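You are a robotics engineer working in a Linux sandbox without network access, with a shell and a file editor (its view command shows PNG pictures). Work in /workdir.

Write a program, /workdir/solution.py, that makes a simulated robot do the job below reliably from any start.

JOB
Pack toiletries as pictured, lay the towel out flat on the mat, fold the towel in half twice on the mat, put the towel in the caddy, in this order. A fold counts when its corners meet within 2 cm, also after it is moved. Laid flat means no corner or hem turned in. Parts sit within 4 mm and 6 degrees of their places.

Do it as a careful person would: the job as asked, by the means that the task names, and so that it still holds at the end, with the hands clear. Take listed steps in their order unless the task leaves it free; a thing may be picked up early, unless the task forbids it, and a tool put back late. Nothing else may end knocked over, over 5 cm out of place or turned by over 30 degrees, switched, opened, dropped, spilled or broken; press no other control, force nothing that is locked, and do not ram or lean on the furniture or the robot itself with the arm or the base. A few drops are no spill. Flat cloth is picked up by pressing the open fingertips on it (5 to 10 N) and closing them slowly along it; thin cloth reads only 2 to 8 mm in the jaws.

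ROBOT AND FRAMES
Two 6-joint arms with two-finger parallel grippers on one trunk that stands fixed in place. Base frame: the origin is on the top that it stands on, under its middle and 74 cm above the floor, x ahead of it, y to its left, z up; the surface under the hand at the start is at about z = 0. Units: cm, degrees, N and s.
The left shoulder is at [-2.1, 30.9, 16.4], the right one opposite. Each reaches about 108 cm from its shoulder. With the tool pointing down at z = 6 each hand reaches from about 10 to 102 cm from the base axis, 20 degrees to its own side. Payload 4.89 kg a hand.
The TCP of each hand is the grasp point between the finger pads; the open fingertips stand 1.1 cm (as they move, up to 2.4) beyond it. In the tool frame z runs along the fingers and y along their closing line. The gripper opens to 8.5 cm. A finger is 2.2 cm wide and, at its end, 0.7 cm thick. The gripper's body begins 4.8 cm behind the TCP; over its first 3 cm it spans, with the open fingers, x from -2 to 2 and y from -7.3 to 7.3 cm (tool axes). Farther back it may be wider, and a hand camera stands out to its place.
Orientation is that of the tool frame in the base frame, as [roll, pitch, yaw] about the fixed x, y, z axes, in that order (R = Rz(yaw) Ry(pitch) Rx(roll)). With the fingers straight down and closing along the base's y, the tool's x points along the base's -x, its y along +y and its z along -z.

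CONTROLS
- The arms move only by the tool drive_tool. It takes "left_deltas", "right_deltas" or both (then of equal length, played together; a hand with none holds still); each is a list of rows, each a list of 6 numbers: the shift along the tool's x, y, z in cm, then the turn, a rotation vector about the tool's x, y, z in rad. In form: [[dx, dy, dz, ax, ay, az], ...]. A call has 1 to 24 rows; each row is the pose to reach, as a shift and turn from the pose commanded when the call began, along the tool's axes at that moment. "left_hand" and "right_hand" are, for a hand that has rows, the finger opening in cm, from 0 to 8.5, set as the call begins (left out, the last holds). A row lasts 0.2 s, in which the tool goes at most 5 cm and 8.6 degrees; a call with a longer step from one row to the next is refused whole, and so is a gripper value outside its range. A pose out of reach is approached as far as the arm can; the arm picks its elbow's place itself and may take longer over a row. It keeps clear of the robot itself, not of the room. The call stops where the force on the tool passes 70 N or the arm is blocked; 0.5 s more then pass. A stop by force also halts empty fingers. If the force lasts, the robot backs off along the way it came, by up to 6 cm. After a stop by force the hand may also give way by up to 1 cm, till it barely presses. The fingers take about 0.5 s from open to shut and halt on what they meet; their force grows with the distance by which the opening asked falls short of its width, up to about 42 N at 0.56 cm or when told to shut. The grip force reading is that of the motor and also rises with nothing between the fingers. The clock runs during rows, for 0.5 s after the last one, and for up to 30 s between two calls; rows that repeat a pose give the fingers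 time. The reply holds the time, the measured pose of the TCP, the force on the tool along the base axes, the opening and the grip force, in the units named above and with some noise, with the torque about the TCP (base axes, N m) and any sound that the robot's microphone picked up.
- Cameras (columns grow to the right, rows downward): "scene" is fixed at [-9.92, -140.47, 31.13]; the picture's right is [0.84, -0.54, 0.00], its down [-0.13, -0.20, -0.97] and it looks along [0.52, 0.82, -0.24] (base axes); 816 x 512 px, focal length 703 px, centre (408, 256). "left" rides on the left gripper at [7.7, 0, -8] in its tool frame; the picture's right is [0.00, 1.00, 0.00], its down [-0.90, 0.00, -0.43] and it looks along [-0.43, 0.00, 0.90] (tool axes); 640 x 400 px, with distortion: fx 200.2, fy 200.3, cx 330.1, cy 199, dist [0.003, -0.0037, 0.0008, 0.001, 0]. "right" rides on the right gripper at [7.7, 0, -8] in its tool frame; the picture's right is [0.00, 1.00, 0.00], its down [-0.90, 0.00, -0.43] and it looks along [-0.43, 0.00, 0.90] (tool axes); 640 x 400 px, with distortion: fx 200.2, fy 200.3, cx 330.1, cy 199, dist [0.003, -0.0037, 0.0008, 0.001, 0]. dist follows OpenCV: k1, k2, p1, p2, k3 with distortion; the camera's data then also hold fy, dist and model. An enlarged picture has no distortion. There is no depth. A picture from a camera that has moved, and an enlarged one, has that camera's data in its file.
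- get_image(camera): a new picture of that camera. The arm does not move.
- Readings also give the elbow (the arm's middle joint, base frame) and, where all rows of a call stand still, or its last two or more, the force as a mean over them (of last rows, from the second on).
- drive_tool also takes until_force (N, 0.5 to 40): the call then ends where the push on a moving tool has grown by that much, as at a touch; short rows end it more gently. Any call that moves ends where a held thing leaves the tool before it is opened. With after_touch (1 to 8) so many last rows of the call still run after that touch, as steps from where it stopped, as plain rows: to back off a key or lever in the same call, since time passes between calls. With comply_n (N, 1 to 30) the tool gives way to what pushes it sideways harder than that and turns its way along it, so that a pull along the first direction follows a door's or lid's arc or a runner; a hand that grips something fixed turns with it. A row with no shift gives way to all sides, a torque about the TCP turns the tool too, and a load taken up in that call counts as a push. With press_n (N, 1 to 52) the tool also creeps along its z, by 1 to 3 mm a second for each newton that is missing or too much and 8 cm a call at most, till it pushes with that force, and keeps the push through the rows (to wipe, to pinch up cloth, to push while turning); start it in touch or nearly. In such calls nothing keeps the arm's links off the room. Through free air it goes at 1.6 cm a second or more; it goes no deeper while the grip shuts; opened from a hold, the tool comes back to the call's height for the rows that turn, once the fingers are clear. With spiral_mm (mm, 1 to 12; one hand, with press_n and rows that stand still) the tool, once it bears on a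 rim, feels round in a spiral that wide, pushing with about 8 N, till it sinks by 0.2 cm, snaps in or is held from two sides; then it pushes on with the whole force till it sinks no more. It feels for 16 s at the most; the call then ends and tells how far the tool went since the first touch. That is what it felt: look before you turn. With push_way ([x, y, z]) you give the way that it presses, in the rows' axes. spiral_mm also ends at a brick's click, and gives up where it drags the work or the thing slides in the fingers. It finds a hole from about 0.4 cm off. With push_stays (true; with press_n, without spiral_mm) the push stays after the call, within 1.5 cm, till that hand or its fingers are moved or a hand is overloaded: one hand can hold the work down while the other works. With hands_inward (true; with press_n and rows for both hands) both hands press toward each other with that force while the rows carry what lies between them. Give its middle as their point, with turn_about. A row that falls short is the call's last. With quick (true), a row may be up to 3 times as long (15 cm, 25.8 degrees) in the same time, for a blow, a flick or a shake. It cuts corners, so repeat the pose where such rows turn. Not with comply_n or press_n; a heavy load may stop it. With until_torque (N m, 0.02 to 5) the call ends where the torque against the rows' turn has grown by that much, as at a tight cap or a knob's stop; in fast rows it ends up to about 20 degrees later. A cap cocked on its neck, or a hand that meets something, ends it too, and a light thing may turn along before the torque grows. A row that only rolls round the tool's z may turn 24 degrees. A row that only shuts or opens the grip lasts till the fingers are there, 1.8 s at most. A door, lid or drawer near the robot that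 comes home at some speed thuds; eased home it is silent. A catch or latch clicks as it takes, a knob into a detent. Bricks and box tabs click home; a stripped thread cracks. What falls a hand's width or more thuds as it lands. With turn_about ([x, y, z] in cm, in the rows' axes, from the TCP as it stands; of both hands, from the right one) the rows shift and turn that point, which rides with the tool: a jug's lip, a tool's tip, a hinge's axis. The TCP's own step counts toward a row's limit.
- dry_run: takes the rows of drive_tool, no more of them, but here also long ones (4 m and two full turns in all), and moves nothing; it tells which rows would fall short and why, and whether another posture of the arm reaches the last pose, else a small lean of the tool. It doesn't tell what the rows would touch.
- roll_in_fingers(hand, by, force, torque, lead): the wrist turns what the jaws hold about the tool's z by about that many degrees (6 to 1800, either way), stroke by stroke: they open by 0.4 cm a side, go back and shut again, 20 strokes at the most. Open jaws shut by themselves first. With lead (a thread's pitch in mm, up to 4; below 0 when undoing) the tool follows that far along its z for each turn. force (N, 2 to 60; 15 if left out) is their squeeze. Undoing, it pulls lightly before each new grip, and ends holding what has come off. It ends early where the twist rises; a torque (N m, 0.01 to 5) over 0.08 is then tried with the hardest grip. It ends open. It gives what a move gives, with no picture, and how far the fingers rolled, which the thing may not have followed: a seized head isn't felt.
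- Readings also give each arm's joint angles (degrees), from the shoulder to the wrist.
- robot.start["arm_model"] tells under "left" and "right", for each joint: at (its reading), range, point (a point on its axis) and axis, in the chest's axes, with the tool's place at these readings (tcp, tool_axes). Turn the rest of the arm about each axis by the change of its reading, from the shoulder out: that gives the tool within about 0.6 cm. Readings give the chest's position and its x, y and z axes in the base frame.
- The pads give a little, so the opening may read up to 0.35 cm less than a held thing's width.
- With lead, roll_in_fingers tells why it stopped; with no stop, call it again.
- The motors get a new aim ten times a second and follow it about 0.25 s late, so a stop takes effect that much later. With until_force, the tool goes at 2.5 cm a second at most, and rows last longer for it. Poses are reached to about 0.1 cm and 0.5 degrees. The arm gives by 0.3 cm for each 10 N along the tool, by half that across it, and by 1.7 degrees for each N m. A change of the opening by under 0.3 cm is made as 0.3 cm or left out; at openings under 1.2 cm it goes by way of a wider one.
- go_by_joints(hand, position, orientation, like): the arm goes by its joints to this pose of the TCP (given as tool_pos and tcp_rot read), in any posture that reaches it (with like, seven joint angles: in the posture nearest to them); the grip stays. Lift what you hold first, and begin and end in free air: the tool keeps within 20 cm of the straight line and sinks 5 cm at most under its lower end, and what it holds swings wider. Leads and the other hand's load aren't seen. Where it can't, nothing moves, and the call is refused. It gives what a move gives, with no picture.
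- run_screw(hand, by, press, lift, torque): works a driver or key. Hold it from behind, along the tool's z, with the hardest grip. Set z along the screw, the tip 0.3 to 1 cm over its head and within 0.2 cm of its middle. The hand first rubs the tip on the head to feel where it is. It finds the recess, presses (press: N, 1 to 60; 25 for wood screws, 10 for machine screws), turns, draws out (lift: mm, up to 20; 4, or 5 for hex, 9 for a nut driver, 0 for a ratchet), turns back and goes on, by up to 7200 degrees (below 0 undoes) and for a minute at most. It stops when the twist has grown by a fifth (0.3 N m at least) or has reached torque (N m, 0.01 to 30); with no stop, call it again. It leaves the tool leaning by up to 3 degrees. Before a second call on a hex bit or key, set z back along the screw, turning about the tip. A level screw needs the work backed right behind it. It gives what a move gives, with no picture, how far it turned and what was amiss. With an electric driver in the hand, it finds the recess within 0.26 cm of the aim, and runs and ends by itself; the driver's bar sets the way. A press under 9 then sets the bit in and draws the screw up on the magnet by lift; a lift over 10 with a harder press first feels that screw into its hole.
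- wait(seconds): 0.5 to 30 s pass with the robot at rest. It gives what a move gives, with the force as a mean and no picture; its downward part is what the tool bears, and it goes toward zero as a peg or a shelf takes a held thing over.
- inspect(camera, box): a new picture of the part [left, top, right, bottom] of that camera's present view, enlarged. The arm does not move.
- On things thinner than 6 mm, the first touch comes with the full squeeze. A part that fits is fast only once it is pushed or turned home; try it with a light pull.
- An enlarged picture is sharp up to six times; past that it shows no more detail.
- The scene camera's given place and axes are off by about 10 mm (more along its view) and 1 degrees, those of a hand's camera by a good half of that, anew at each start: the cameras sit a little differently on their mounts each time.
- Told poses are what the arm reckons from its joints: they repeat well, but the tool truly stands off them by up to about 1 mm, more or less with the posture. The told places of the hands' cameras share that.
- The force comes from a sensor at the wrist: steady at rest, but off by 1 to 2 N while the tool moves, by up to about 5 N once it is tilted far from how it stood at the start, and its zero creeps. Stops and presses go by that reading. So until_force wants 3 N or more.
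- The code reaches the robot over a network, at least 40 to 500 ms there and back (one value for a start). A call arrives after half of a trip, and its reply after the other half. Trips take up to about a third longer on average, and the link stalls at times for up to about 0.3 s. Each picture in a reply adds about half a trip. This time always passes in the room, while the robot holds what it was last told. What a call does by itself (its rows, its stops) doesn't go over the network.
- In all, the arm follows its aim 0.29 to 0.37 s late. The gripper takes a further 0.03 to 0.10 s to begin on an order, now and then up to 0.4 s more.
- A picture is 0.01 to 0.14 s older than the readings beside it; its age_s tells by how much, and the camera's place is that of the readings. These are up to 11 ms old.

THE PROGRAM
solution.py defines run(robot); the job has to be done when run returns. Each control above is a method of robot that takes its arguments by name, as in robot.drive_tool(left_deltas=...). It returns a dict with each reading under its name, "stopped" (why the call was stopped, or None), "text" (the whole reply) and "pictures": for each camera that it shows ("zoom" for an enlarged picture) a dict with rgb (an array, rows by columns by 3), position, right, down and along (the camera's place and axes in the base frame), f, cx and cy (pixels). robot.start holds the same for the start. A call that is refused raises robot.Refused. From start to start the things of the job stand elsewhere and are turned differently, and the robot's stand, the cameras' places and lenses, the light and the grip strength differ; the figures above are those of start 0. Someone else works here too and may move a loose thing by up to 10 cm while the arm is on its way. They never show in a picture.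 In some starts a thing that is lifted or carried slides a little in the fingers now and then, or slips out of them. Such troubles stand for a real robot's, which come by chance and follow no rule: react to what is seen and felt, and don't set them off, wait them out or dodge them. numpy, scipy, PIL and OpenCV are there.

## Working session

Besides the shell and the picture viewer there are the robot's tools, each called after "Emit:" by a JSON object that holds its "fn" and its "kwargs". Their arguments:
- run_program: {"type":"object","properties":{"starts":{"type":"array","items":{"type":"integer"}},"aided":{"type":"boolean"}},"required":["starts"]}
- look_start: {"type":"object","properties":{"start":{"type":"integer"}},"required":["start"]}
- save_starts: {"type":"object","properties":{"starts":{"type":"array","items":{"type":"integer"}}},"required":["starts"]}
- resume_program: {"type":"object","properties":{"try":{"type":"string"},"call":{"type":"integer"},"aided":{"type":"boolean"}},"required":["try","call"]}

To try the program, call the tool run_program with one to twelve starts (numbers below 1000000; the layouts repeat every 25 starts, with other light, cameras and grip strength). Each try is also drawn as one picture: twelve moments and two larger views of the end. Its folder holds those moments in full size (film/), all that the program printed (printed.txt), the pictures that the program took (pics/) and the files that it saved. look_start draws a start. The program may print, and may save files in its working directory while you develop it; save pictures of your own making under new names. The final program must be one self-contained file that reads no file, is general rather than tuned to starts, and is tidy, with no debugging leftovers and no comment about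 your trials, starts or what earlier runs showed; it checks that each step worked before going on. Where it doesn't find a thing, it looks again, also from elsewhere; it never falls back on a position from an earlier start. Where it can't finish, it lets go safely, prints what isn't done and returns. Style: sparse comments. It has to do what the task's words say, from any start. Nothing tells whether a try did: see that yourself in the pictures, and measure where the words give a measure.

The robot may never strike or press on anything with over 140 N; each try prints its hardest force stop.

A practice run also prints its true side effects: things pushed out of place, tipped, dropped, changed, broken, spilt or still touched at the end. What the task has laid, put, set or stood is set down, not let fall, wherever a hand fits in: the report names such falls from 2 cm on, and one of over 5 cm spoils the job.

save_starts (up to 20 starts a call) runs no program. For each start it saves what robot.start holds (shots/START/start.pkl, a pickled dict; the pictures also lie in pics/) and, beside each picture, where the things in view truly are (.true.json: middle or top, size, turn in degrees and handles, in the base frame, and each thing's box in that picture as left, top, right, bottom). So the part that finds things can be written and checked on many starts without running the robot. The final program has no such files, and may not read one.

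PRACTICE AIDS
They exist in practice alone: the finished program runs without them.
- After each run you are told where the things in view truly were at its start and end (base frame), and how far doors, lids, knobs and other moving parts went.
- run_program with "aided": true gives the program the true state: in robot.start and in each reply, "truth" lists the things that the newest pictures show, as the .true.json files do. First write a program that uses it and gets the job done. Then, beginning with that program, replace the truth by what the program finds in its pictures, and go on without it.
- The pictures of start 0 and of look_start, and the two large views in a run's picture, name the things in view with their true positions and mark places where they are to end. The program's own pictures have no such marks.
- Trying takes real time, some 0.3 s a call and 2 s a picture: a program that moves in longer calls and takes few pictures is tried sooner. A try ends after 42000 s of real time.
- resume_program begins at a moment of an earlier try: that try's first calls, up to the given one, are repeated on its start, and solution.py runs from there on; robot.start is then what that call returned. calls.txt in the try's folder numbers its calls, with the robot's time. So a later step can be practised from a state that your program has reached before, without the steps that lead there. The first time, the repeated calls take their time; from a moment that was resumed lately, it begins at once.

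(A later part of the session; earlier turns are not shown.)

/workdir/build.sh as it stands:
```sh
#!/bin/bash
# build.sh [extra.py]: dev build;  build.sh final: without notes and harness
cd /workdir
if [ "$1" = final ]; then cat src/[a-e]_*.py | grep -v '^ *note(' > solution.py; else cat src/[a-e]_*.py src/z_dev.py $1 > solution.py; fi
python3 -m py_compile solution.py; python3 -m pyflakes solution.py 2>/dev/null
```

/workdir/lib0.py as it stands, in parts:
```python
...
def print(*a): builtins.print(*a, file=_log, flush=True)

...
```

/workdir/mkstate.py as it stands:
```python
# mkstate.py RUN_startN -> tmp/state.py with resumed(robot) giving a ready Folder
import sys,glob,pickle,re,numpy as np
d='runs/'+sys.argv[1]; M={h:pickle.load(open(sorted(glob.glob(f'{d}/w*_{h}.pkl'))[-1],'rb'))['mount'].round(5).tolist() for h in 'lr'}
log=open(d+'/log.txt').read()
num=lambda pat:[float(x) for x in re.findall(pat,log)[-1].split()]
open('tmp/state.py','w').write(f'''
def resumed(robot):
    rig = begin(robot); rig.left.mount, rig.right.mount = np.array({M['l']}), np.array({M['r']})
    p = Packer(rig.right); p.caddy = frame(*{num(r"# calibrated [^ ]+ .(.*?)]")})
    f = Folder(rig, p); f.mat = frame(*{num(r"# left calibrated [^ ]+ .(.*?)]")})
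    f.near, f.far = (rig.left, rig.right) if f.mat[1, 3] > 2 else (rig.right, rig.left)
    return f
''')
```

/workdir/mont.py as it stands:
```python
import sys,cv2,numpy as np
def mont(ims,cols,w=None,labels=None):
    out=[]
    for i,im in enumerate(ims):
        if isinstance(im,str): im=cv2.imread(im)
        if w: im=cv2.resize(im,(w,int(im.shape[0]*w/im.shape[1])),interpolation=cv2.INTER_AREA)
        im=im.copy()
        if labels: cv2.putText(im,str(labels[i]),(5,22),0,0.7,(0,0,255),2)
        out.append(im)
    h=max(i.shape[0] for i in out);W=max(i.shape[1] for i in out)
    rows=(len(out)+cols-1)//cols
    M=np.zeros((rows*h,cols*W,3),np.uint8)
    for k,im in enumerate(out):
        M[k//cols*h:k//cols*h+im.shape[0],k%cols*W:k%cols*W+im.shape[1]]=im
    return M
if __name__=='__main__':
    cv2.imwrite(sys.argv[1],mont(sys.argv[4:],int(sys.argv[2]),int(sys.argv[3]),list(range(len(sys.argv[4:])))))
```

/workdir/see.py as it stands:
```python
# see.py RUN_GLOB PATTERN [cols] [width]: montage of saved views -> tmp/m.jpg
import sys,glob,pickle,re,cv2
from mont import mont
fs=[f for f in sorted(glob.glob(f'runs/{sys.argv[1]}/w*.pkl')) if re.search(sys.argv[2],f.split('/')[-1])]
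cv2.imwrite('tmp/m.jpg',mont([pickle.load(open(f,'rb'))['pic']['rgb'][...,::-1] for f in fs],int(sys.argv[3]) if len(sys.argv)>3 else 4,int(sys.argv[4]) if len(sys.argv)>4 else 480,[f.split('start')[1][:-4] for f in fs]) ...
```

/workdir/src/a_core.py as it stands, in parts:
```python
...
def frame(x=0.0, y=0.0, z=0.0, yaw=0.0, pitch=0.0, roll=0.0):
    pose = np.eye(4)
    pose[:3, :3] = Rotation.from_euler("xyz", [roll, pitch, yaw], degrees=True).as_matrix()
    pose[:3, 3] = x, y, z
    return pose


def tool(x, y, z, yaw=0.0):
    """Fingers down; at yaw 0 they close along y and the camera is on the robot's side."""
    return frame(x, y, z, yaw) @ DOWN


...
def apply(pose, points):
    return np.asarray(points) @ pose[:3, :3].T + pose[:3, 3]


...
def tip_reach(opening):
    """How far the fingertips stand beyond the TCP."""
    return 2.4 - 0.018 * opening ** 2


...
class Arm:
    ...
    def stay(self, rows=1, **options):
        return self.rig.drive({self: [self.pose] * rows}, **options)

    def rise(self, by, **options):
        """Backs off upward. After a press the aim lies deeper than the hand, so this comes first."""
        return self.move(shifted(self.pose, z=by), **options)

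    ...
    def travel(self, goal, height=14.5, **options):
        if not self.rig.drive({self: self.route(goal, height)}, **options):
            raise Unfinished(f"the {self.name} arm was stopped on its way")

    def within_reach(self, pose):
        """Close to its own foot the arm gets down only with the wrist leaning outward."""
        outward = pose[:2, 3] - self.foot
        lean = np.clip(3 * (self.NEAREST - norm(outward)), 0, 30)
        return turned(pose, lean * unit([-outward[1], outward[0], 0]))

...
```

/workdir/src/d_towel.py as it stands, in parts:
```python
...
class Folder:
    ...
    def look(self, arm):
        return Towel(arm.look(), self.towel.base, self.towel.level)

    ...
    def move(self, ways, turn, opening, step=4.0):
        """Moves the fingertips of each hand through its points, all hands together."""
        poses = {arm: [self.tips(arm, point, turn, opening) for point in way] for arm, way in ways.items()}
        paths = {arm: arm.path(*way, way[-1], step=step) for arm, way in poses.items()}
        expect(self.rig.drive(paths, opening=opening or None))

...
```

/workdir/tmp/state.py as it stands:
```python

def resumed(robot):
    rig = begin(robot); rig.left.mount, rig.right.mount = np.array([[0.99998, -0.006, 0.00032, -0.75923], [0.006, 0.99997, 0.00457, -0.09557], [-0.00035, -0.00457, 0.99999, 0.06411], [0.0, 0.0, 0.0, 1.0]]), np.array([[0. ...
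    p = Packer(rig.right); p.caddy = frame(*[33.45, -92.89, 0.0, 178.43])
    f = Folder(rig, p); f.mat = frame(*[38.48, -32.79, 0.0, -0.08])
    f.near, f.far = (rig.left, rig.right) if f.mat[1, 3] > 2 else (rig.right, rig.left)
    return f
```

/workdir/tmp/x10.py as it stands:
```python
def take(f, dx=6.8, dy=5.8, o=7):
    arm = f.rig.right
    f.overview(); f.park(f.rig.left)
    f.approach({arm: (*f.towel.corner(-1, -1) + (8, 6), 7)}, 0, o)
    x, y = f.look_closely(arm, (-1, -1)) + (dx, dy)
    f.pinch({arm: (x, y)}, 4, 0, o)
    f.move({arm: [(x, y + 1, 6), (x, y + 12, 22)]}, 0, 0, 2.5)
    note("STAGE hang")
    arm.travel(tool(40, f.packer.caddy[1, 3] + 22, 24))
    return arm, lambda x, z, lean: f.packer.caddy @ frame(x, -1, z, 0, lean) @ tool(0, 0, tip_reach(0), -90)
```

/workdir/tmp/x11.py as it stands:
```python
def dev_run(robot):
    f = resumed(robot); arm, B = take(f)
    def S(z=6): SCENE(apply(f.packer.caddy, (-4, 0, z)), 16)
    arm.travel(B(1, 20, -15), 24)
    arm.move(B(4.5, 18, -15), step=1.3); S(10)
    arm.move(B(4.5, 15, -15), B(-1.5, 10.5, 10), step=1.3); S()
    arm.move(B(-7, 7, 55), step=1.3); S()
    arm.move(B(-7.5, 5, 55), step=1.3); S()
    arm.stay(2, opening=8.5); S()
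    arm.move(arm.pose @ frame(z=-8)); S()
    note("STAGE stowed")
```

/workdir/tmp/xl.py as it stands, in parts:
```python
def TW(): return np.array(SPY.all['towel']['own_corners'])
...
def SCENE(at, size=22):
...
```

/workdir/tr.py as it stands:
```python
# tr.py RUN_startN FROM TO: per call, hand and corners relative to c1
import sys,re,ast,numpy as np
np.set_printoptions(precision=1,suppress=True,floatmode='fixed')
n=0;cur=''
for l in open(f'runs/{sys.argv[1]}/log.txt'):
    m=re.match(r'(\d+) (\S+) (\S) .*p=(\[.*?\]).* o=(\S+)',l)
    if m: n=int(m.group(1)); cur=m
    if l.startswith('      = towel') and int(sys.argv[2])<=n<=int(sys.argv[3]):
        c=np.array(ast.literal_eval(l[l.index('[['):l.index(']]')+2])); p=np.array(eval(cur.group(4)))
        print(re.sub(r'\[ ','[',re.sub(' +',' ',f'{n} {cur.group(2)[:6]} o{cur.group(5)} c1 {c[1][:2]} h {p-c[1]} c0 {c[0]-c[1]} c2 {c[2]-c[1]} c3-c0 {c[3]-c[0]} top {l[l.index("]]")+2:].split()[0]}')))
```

```bash
cd /workdir && python3 see.py "039_*" scene 3 520; python3 tr.py 039_start1 8 100
```

```text
6
9 pinch o1.64 c1 [29.4 -51.6] h [6.4 3.9 3.5] c0 [0.5 -0.8 1.9] c2 [0.0 -0.8 0.4] c3-c0 [0.8 -0.9 -1.4] top 5.4
10 lift o1.6 c1 [29.4 -51.6] h [6.4 4.0 3.9] c0 [0.4 -0.6 2.2] c2 [0.0 -0.8 0.6] c3-c0 [0.7 -0.9 -1.8] top 5.7
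11 take o1.56 c1 [29.7 -39.2] h [5.9 3.5 6.4] c0 [-0.5 -0.5 4.5] c2 [-1.0 -0.3 2.2] c3-c0 [0.3 -0.1 -2.7] top 25.7
12 take o1.56 c1 [34.1 -74.3] h [6.0 3.4 6.4] c0 [-0.4 -0.6 4.5] c2 [-0.9 -0.4 2.1] c3-c0 [0.2 -0.1 -2.8] top 25.2
13 dev_ru o1.4 c1 [34.5 -97.7] h [-1.5 5.9 7.4] c0 [1.3 -0.3 3.7] c2 [0.5 -1.0 1.7] c3-c0 [-0.3 0.1 -2.5] top 23.0
14 dev_ru o1.4 c1 [31.1 -97.6] h [-1.5 5.8 7.4] c0 [1.4 -0.2 3.6] c2 [0.6 -1.0 1.7] c3-c0 [-0.4 0.0 -2.4] top 20.9
17 dev_ru o1.36 c1 [38.0 -97.9] h [-3.4 5.9 7.5] c0 [1.0 0.1 4.5] c2 [0.0 -1.1 1.9] c3-c0 [-0.3 0.0 -3.1] top 13.4
19 dev_ru o1.12 c1 [44.7 -98.1] h [-6.7 6.1 5.8] c0 [-1.7 -0.1 5.2] c2 [-1.0 -1.1 2.6] c3-c0 [1.7 0.5 -2.8] top 10.4
21 dev_ru o1.12 c1 [46.7 -98.0] h [-7.8 6.0 4.0] c0 [-2.9 -0.3 3.8] c2 [-1.8 -1.2 1.6] c3-c0 [2.0 0.5 -2.5] top 8.9
23 dev_ru o8.52 c1 [47.4 -98.8] h [-8.5 6.8 4.4] c0 [-0.4 -0.8 2.0] c2 [-0.9 -0.7 0.5] c3-c0 [1.5 1.4 -1.4] top 7.4
```

View /workdir/tmp/m.jpg

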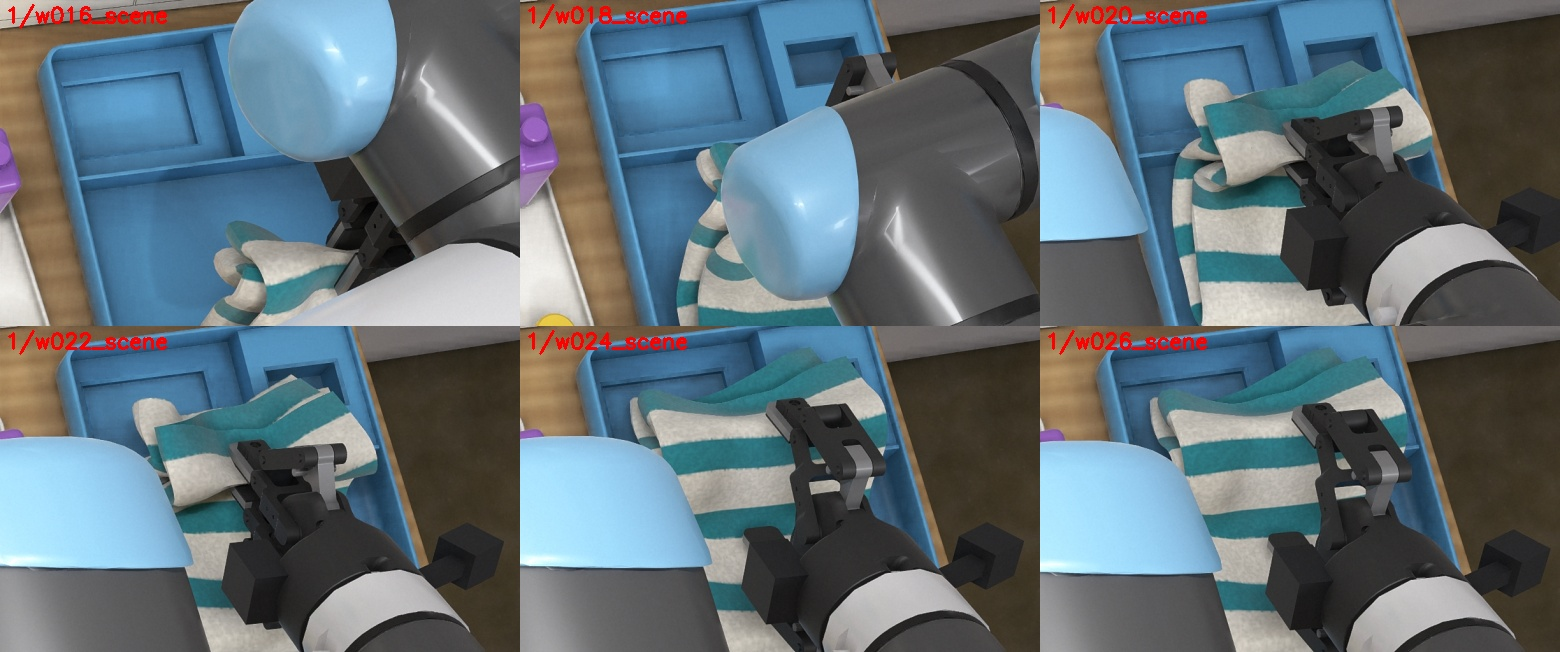

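```bash
cd /workdir && sed -i 's/p.caddy = frame(\*{num(r"# calibrated \[^ \]+ .(.\*?)\]")})/p.caddy = nearest_turn(frame(*{num(r"# calibrated [^ ]+ .(.*?)]")}), 0)/' mkstate.py && python3 mkstate.py 038_start6 && grep caddy tmp/state.py && ./build.sh "tmp/ids.py tmp/xl.py tmp/state.py tmp/x10.py tmp/x11.py"
```

```text
    p = Packer(rig.right); p.caddy = nearest_turn(frame(*[34.54, -92.25, 0.0, -179.52]), 0)
```

Emit:
{"fn": "resume_program", "kwargs": {"try": "038_start6", "call": 69, "aided": true}}

```text
start 6: the program ran to its end; ended at 203 s after 26 calls; force stops 0; side effects: none; picture: runs/040_start6/film.png
truly, at the start (base frame, cm): caddy middle [34.5, -92.2, 1.6], turned -89.0 degrees; soap dish middle [30.7, -69.4, 1.3], turned -89.0 degrees; pink soap middle [39.2, -69.3, 1.6], turned -84.0 degrees; travel shampoo middle [45.3, -77.4, 5.1], turned 1.0 degrees; soap dish lid middle [47.5, -69.3, 1.5], turned -89.0 degrees; shampoo cap middle [34.3, -77.5, 1.3], turned 91.0 degrees; towel middle [34.6, -21.3, 0.4], its own corners [[21.6, 2.2, 1.0], [19.6, -41.8, 0.4], [47.1, -44.2, 0.4], [49.1, -0.2, 0.3]], 100% lying open; mat top [38.5, -33.0, 0.2], turned -90.0 degrees; caddy top [29.8, -92.3, 0.4], turned -89.0 degrees; mosquito trap middle [47.0, 4.5, 6.8], turned -90.0 degrees; emergency lantern middle [47.3, 16.4, 7.5], turned -90.0 degrees; green lead middle [32.0, 13.8, 0.2]; yellow lead middle [22.5, 10.3, 0.2]; wifi router middle [48.1, 27.8, 7.3], turned -90.0 degrees; white toiletry tray middle [39.2, -71.8, 0.6], turned -89.0 degrees; green small plug middle [34.2, 28.5, 0.5], turned 0.0 degrees
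truly, at the end (base frame, cm): caddy middle [34.5, -92.2, 1.6], turned -89.0 degrees; soap dish middle [30.7, -69.4, 1.3], turned -89.0 degrees; pink soap middle [39.2, -69.3, 1.6], turned -84.0 degrees; travel shampoo middle [45.3, -77.4, 5.1], turned 1.0 degrees; soap dish lid middle [47.5, -69.3, 1.5], turned -89.0 degrees; shampoo cap middle [34.3, -77.5, 1.3], turned 91.0 degrees; towel middle [28.5, -92.4, 1.7], its own corners [[19.0, -86.1, 2.4], [18.0, -86.4, 0.7], [19.5, -85.0, 1.5], [17.6, -87.0, 1.4]], 27% lying open; mat top [38.5, -33.0, 0.2], turned -90.0 degrees; caddy top [29.8, -92.3, 0.4], turned -89.0 degrees; white toiletry tray middle [39.2, -71.8, 0.6], turned -89.0 degrees; caddy leaflet middle [64.6, -82.0, 13.3], turned -90.0 degrees; charging chart middle [63.9, 39.0, 18.7], turned -90.0 degrees; wifi router middle [48.1, 27.8, 7.3], turned -90.0 degrees; green small plug middle [34.2, 28.5, 0.5], turned 0.0 degrees; green wide plug middle [29.8, 28.7, 0.5], turned 0.0 degrees; yellow small plug middle [24.7, 24.2, 0.6], turned 0.0 degrees
```

```bash
cd /workdir && python3 see.py "040_*" scene 3 520; python3 tr.py 040_start6 0 100
```

```text
6
1 park o8.04 c1 [28.9 -51.0] h [7.2 96.0 31.6] c0 [0.5 0.0 1.8] c2 [-0.5 -0.5 0.7] c3-c0 [0.9 -2.1 -0.9] top 3.7
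8 touch o7.03 c1 [28.9 -51.1] h [7.8 4.5 3.0] c0 [0.5 0.1 1.8] c2 [-0.5 -0.4 0.7] c3-c0 [0.9 -2.1 -0.9] top 3.5
9 pinch o1.92 c1 [30.3 -51.0] h [6.4 4.3 3.6] c0 [0.7 -0.1 1.7] c2 [-0.1 -0.6 0.6] c3-c0 [1.7 -1.2 -1.3] top 5.0
10 lift o1.87 c1 [30.3 -51.0] h [6.4 4.4 3.9] c0 [0.5 0.2 1.9] c2 [-0.3 -0.4 0.6] c3-c0 [1.6 -1.1 -1.8] top 5.4
11 take o1.85 c1 [29.0 -37.0] h [6.8 2.3 6.3] c0 [0.4 -1.1 4.0] c2 [-0.5 -0.8 1.1] c3-c0 [1.0 0.1 -3.4] top 25.3
12 take o1.85 c1 [33.0 -72.0] h [7.0 1.6 6.4] c0 [0.3 -1.2 4.1] c2 [-0.5 -0.9 1.2] c3-c0 [1.1 -0.1 -3.4] top 24.9
13 dev_ru o1.8 c1 [33.8 -86.2] h [1.0 -6.9 6.8] c0 [-1.2 -0.2 3.8] c2 [-0.9 0.6 0.9] c3-c0 [0.0 -1.1 -3.2] top 23.0
14 dev_ru o1.8 c1 [37.3 -86.3] h [1.1 -6.9 6.7] c0 [-1.2 -0.2 3.7] c2 [-0.8 0.7 0.9] c3-c0 [0.1 -1.0 -3.2] top 21.0
17 dev_ru o1.75 c1 [31.0 -86.2] h [2.5 -7.1 6.7] c0 [-0.3 -0.3 4.0] c2 [-0.5 0.7 1.1] c3-c0 [-0.9 -1.1 -3.1] top 13.7
19 dev_ru o1.73 c1 [23.8 -85.8] h [5.8 -7.5 4.5] c0 [2.2 -0.4 3.9] c2 [0.3 0.6 1.6] c3-c0 [-2.7 -1.4 -1.9] top 10.6
21 dev_ru o1.73 c1 [22.4 -86.1] h [6.6 -7.2 3.7] c0 [2.9 -0.2 3.6] c2 [0.7 0.8 2.2] c3-c0 [-2.8 -1.2 -1.7] top 8.5
23 dev_ru o8.52 c1 [17.7 -86.5] h [11.2 -6.8 5.7] c0 [0.9 0.4 1.6] c2 [1.5 1.4 0.8] c3-c0 [-1.1 -0.9 -1.1] top 4.3
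25 dev_ru o8.52 c1 [18.0 -86.4] h [17.5 -6.8 10.2] c0 [1.0 0.3 1.7] c2 [1.5 1.4 0.8] c3-c0 [-1.4 -0.9 -1.0] top 4.1
```

View /workdir/tmp/m.jpg

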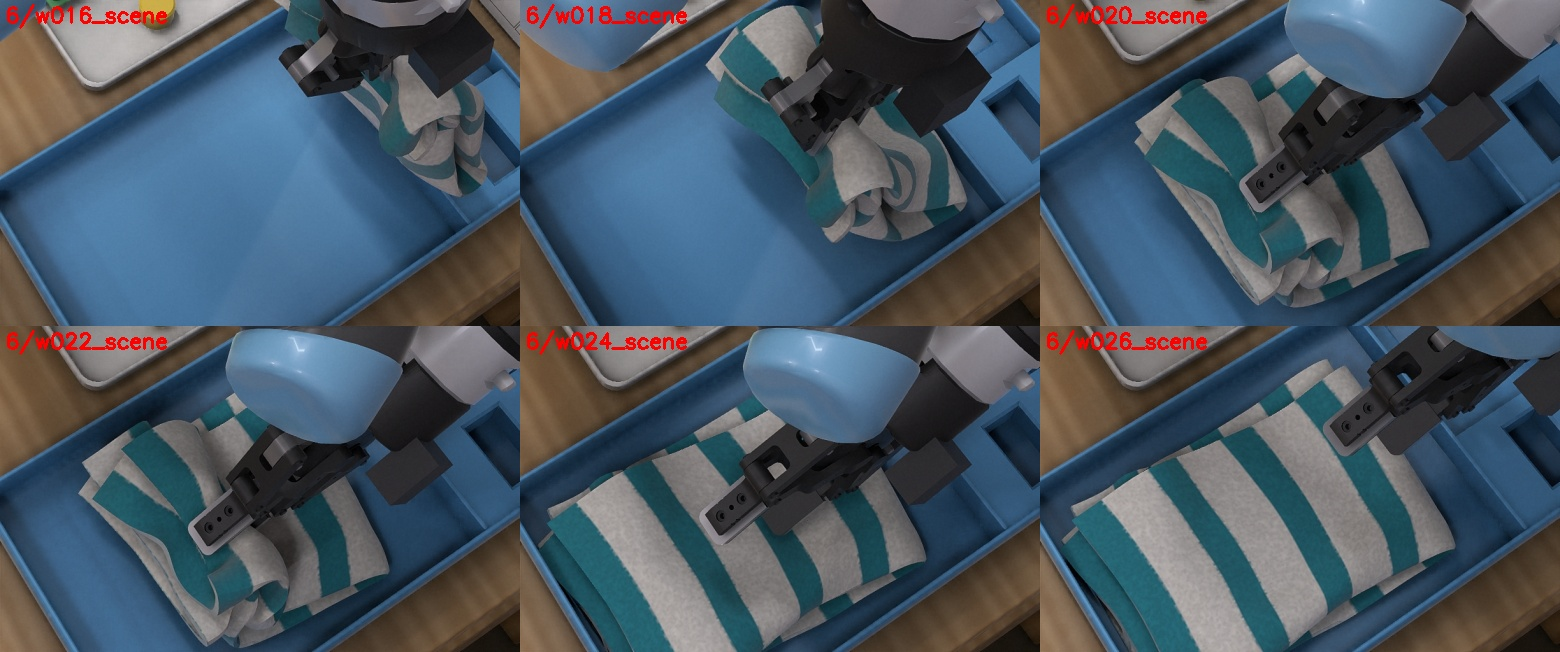

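```bash
cd /workdir && cat >> tmp/x10.py <<'E'
def REL(tag, rot=True):
    c = TW(); d = c - c[1]
    if rot: d = np.c_[-d[:, 1], d[:, 0], d[:, 2]]
    print('  # REL', tag, 'c0 %.1f %.1f %.1f | c2 %.1f %.1f | c3 %.1f %.1f' % (*d[0], *d[2, :2], *d[3, :2]), 'max %.1f' % max(norm((a - b)[:2]) for a in c for b in c), 'c1', c[1], 'top', SPY.all['towel']['top_z'], SPY.all['towel']['lies_open'], file=_log, flush=True)
def pat(f, x, y, o=6, force=6):
    arm = f.rig.right; P = lambda z: arm.within_reach(f.packer.caddy @ tool(x, y, z)) @ frame(z=-tip_reach(o))
    arm.move(P(6), opening=o); arm.move(P(3.5), P(0.5), step=0.5, until_force=force); arm.rise(4); REL(f'pat {x}')
E
cat > tmp/x11.py <<'E'
def dev_run(robot):
    f = resumed(robot); REL('before', False); arm, B = take(f)
    def S(z=6): SCENE(apply(f.packer.caddy, (-4, 0, z)), 16)
    arm.travel(B(1, 20, -15), 24)
    arm.move(B(4.5, 18, -15), B(4.5, 15, -15), B(-1, 10.5, 10), B(-4.5, 7, 55), B(-4.5, 5, 55), step=1.3)
    arm.stay(2, opening=8.5)
    arm.move(arm.pose @ frame(z=-8)); REL('released')
    arm.travel(f.packer.caddy @ tool(-8, 6, 9, -90)); arm.look()
    for x in (-3, -6, -8.5, -11): pat(f, x, 2)
    arm.travel(f.packer.caddy @ tool(-8, 6, 9, -90)); arm.look()
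E
./build.sh "tmp/ids.py tmp/xl.py tmp/state.py tmp/x10.py tmp/x11.py"
```

```text
(no output)
```

Emit:
{"fn": "resume_program", "kwargs": {"try": "038_start6", "call": 69, "aided": true}}

```text
start 6: the program ran to its end; ended at 230 s after 32 calls; force stops 0; side effects: none; picture: runs/041_start6/film.png
truly, at the start (base frame, cm): caddy middle [34.5, -92.2, 1.6], turned -89.0 degrees; soap dish middle [30.7, -69.4, 1.3], turned -89.0 degrees; pink soap middle [39.2, -69.3, 1.6], turned -84.0 degrees; travel shampoo middle [45.3, -77.4, 5.1], turned 1.0 degrees; soap dish lid middle [47.5, -69.3, 1.5], turned -89.0 degrees; shampoo cap middle [34.3, -77.5, 1.3], turned 91.0 degrees; towel middle [34.6, -21.3, 0.4], its own corners [[21.6, 2.2, 1.0], [19.6, -41.8, 0.4], [47.1, -44.2, 0.4], [49.1, -0.2, 0.3]], 100% lying open; mat top [38.5, -33.0, 0.2], turned -90.0 degrees; caddy top [29.8, -92.3, 0.4], turned -89.0 degrees; mosquito trap middle [47.0, 4.5, 6.8], turned -90.0 degrees; emergency lantern middle [47.3, 16.4, 7.5], turned -90.0 degrees; green lead middle [32.0, 13.8, 0.2]; yellow lead middle [22.5, 10.3, 0.2]; wifi router middle [48.1, 27.8, 7.3], turned -90.0 degrees; white toiletry tray middle [39.2, -71.8, 0.6], turned -89.0 degrees; green small plug middle [34.2, 28.5, 0.5], turned 0.0 degrees
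truly, at the end (base frame, cm): caddy middle [34.5, -92.2, 1.6], turned -89.0 degrees; soap dish middle [30.7, -69.4, 1.3], turned -89.0 degrees; pink soap middle [39.2, -69.3, 1.6], turned -84.0 degrees; travel shampoo middle [45.3, -77.4, 5.1], turned 1.0 degrees; soap dish lid middle [47.5, -69.3, 1.5], turned -89.0 degrees; shampoo cap middle [34.3, -77.5, 1.3], turned 91.0 degrees; towel middle [31.4, -92.2, 1.6], its own corners [[22.3, -85.1, 2.7], [21.2, -85.3, 0.7], [22.9, -84.1, 1.4], [20.6, -86.5, 1.5]], 26% lying open; mat top [38.5, -33.0, 0.2], turned -90.0 degrees; caddy top [29.8, -92.3, 0.4], turned -89.0 degrees; white toiletry tray middle [39.2, -71.8, 0.6], turned -89.0 degrees; charging chart middle [63.9, 39.0, 18.7], turned -90.0 degrees; battery pack middle [47.1, 61.2, 6.9], turned -90.0 degrees; wifi router middle [48.1, 27.8, 7.3], turned -90.0 degrees; green small plug middle [34.2, 28.5, 0.5], turned 0.0 degrees; green wide plug middle [29.8, 28.7, 0.5], turned 0.0 degrees; caddy leaflet middle [64.6, -82.0, 13.3], turned -90.0 degrees
```

```bash
cd /workdir && python3 see.py "041_*" dev_run 2 700; grep REL runs/041_start6/log.txt
```

```text
2
  # REL before c0 0.5 0.0 1.8 | c2 -0.5 -0.5 | c3 1.4 -2.1 max 2.5 c1 [ 28.9 -51.    0.4] top 3.7 0.28
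  # REL released c0 0.1 1.2 1.6 | c2 -1.1 2.0 | c3 1.1 -0.3 max 3.2 c1 [ 21.2 -85.4   0.7] top 4.1 0.26
  # REL pat -3 c0 -0.2 1.7 1.7 | c2 -1.1 2.0 | c3 1.0 0.0 max 2.9 c1 [ 21.2 -85.4   0.7] top 4.1 0.26
  # REL pat -6 c0 -0.2 1.3 1.9 | c2 -1.2 1.7 | c3 1.2 -0.5 max 3.3 c1 [ 21.3 -85.3   0.7] top 4.1 0.26
  # REL pat -8.5 c0 -0.2 1.1 2.0 | c2 -1.2 1.6 | c3 1.2 -0.6 max 3.3 c1 [ 21.3 -85.3   0.7] top 4.1 0.26
  # REL pat -11 c0 -0.2 1.1 2.0 | c2 -1.2 1.7 | c3 1.2 -0.6 max 3.3 c1 [ 21.2 -85.3   0.7] top 4.2 0.26
```

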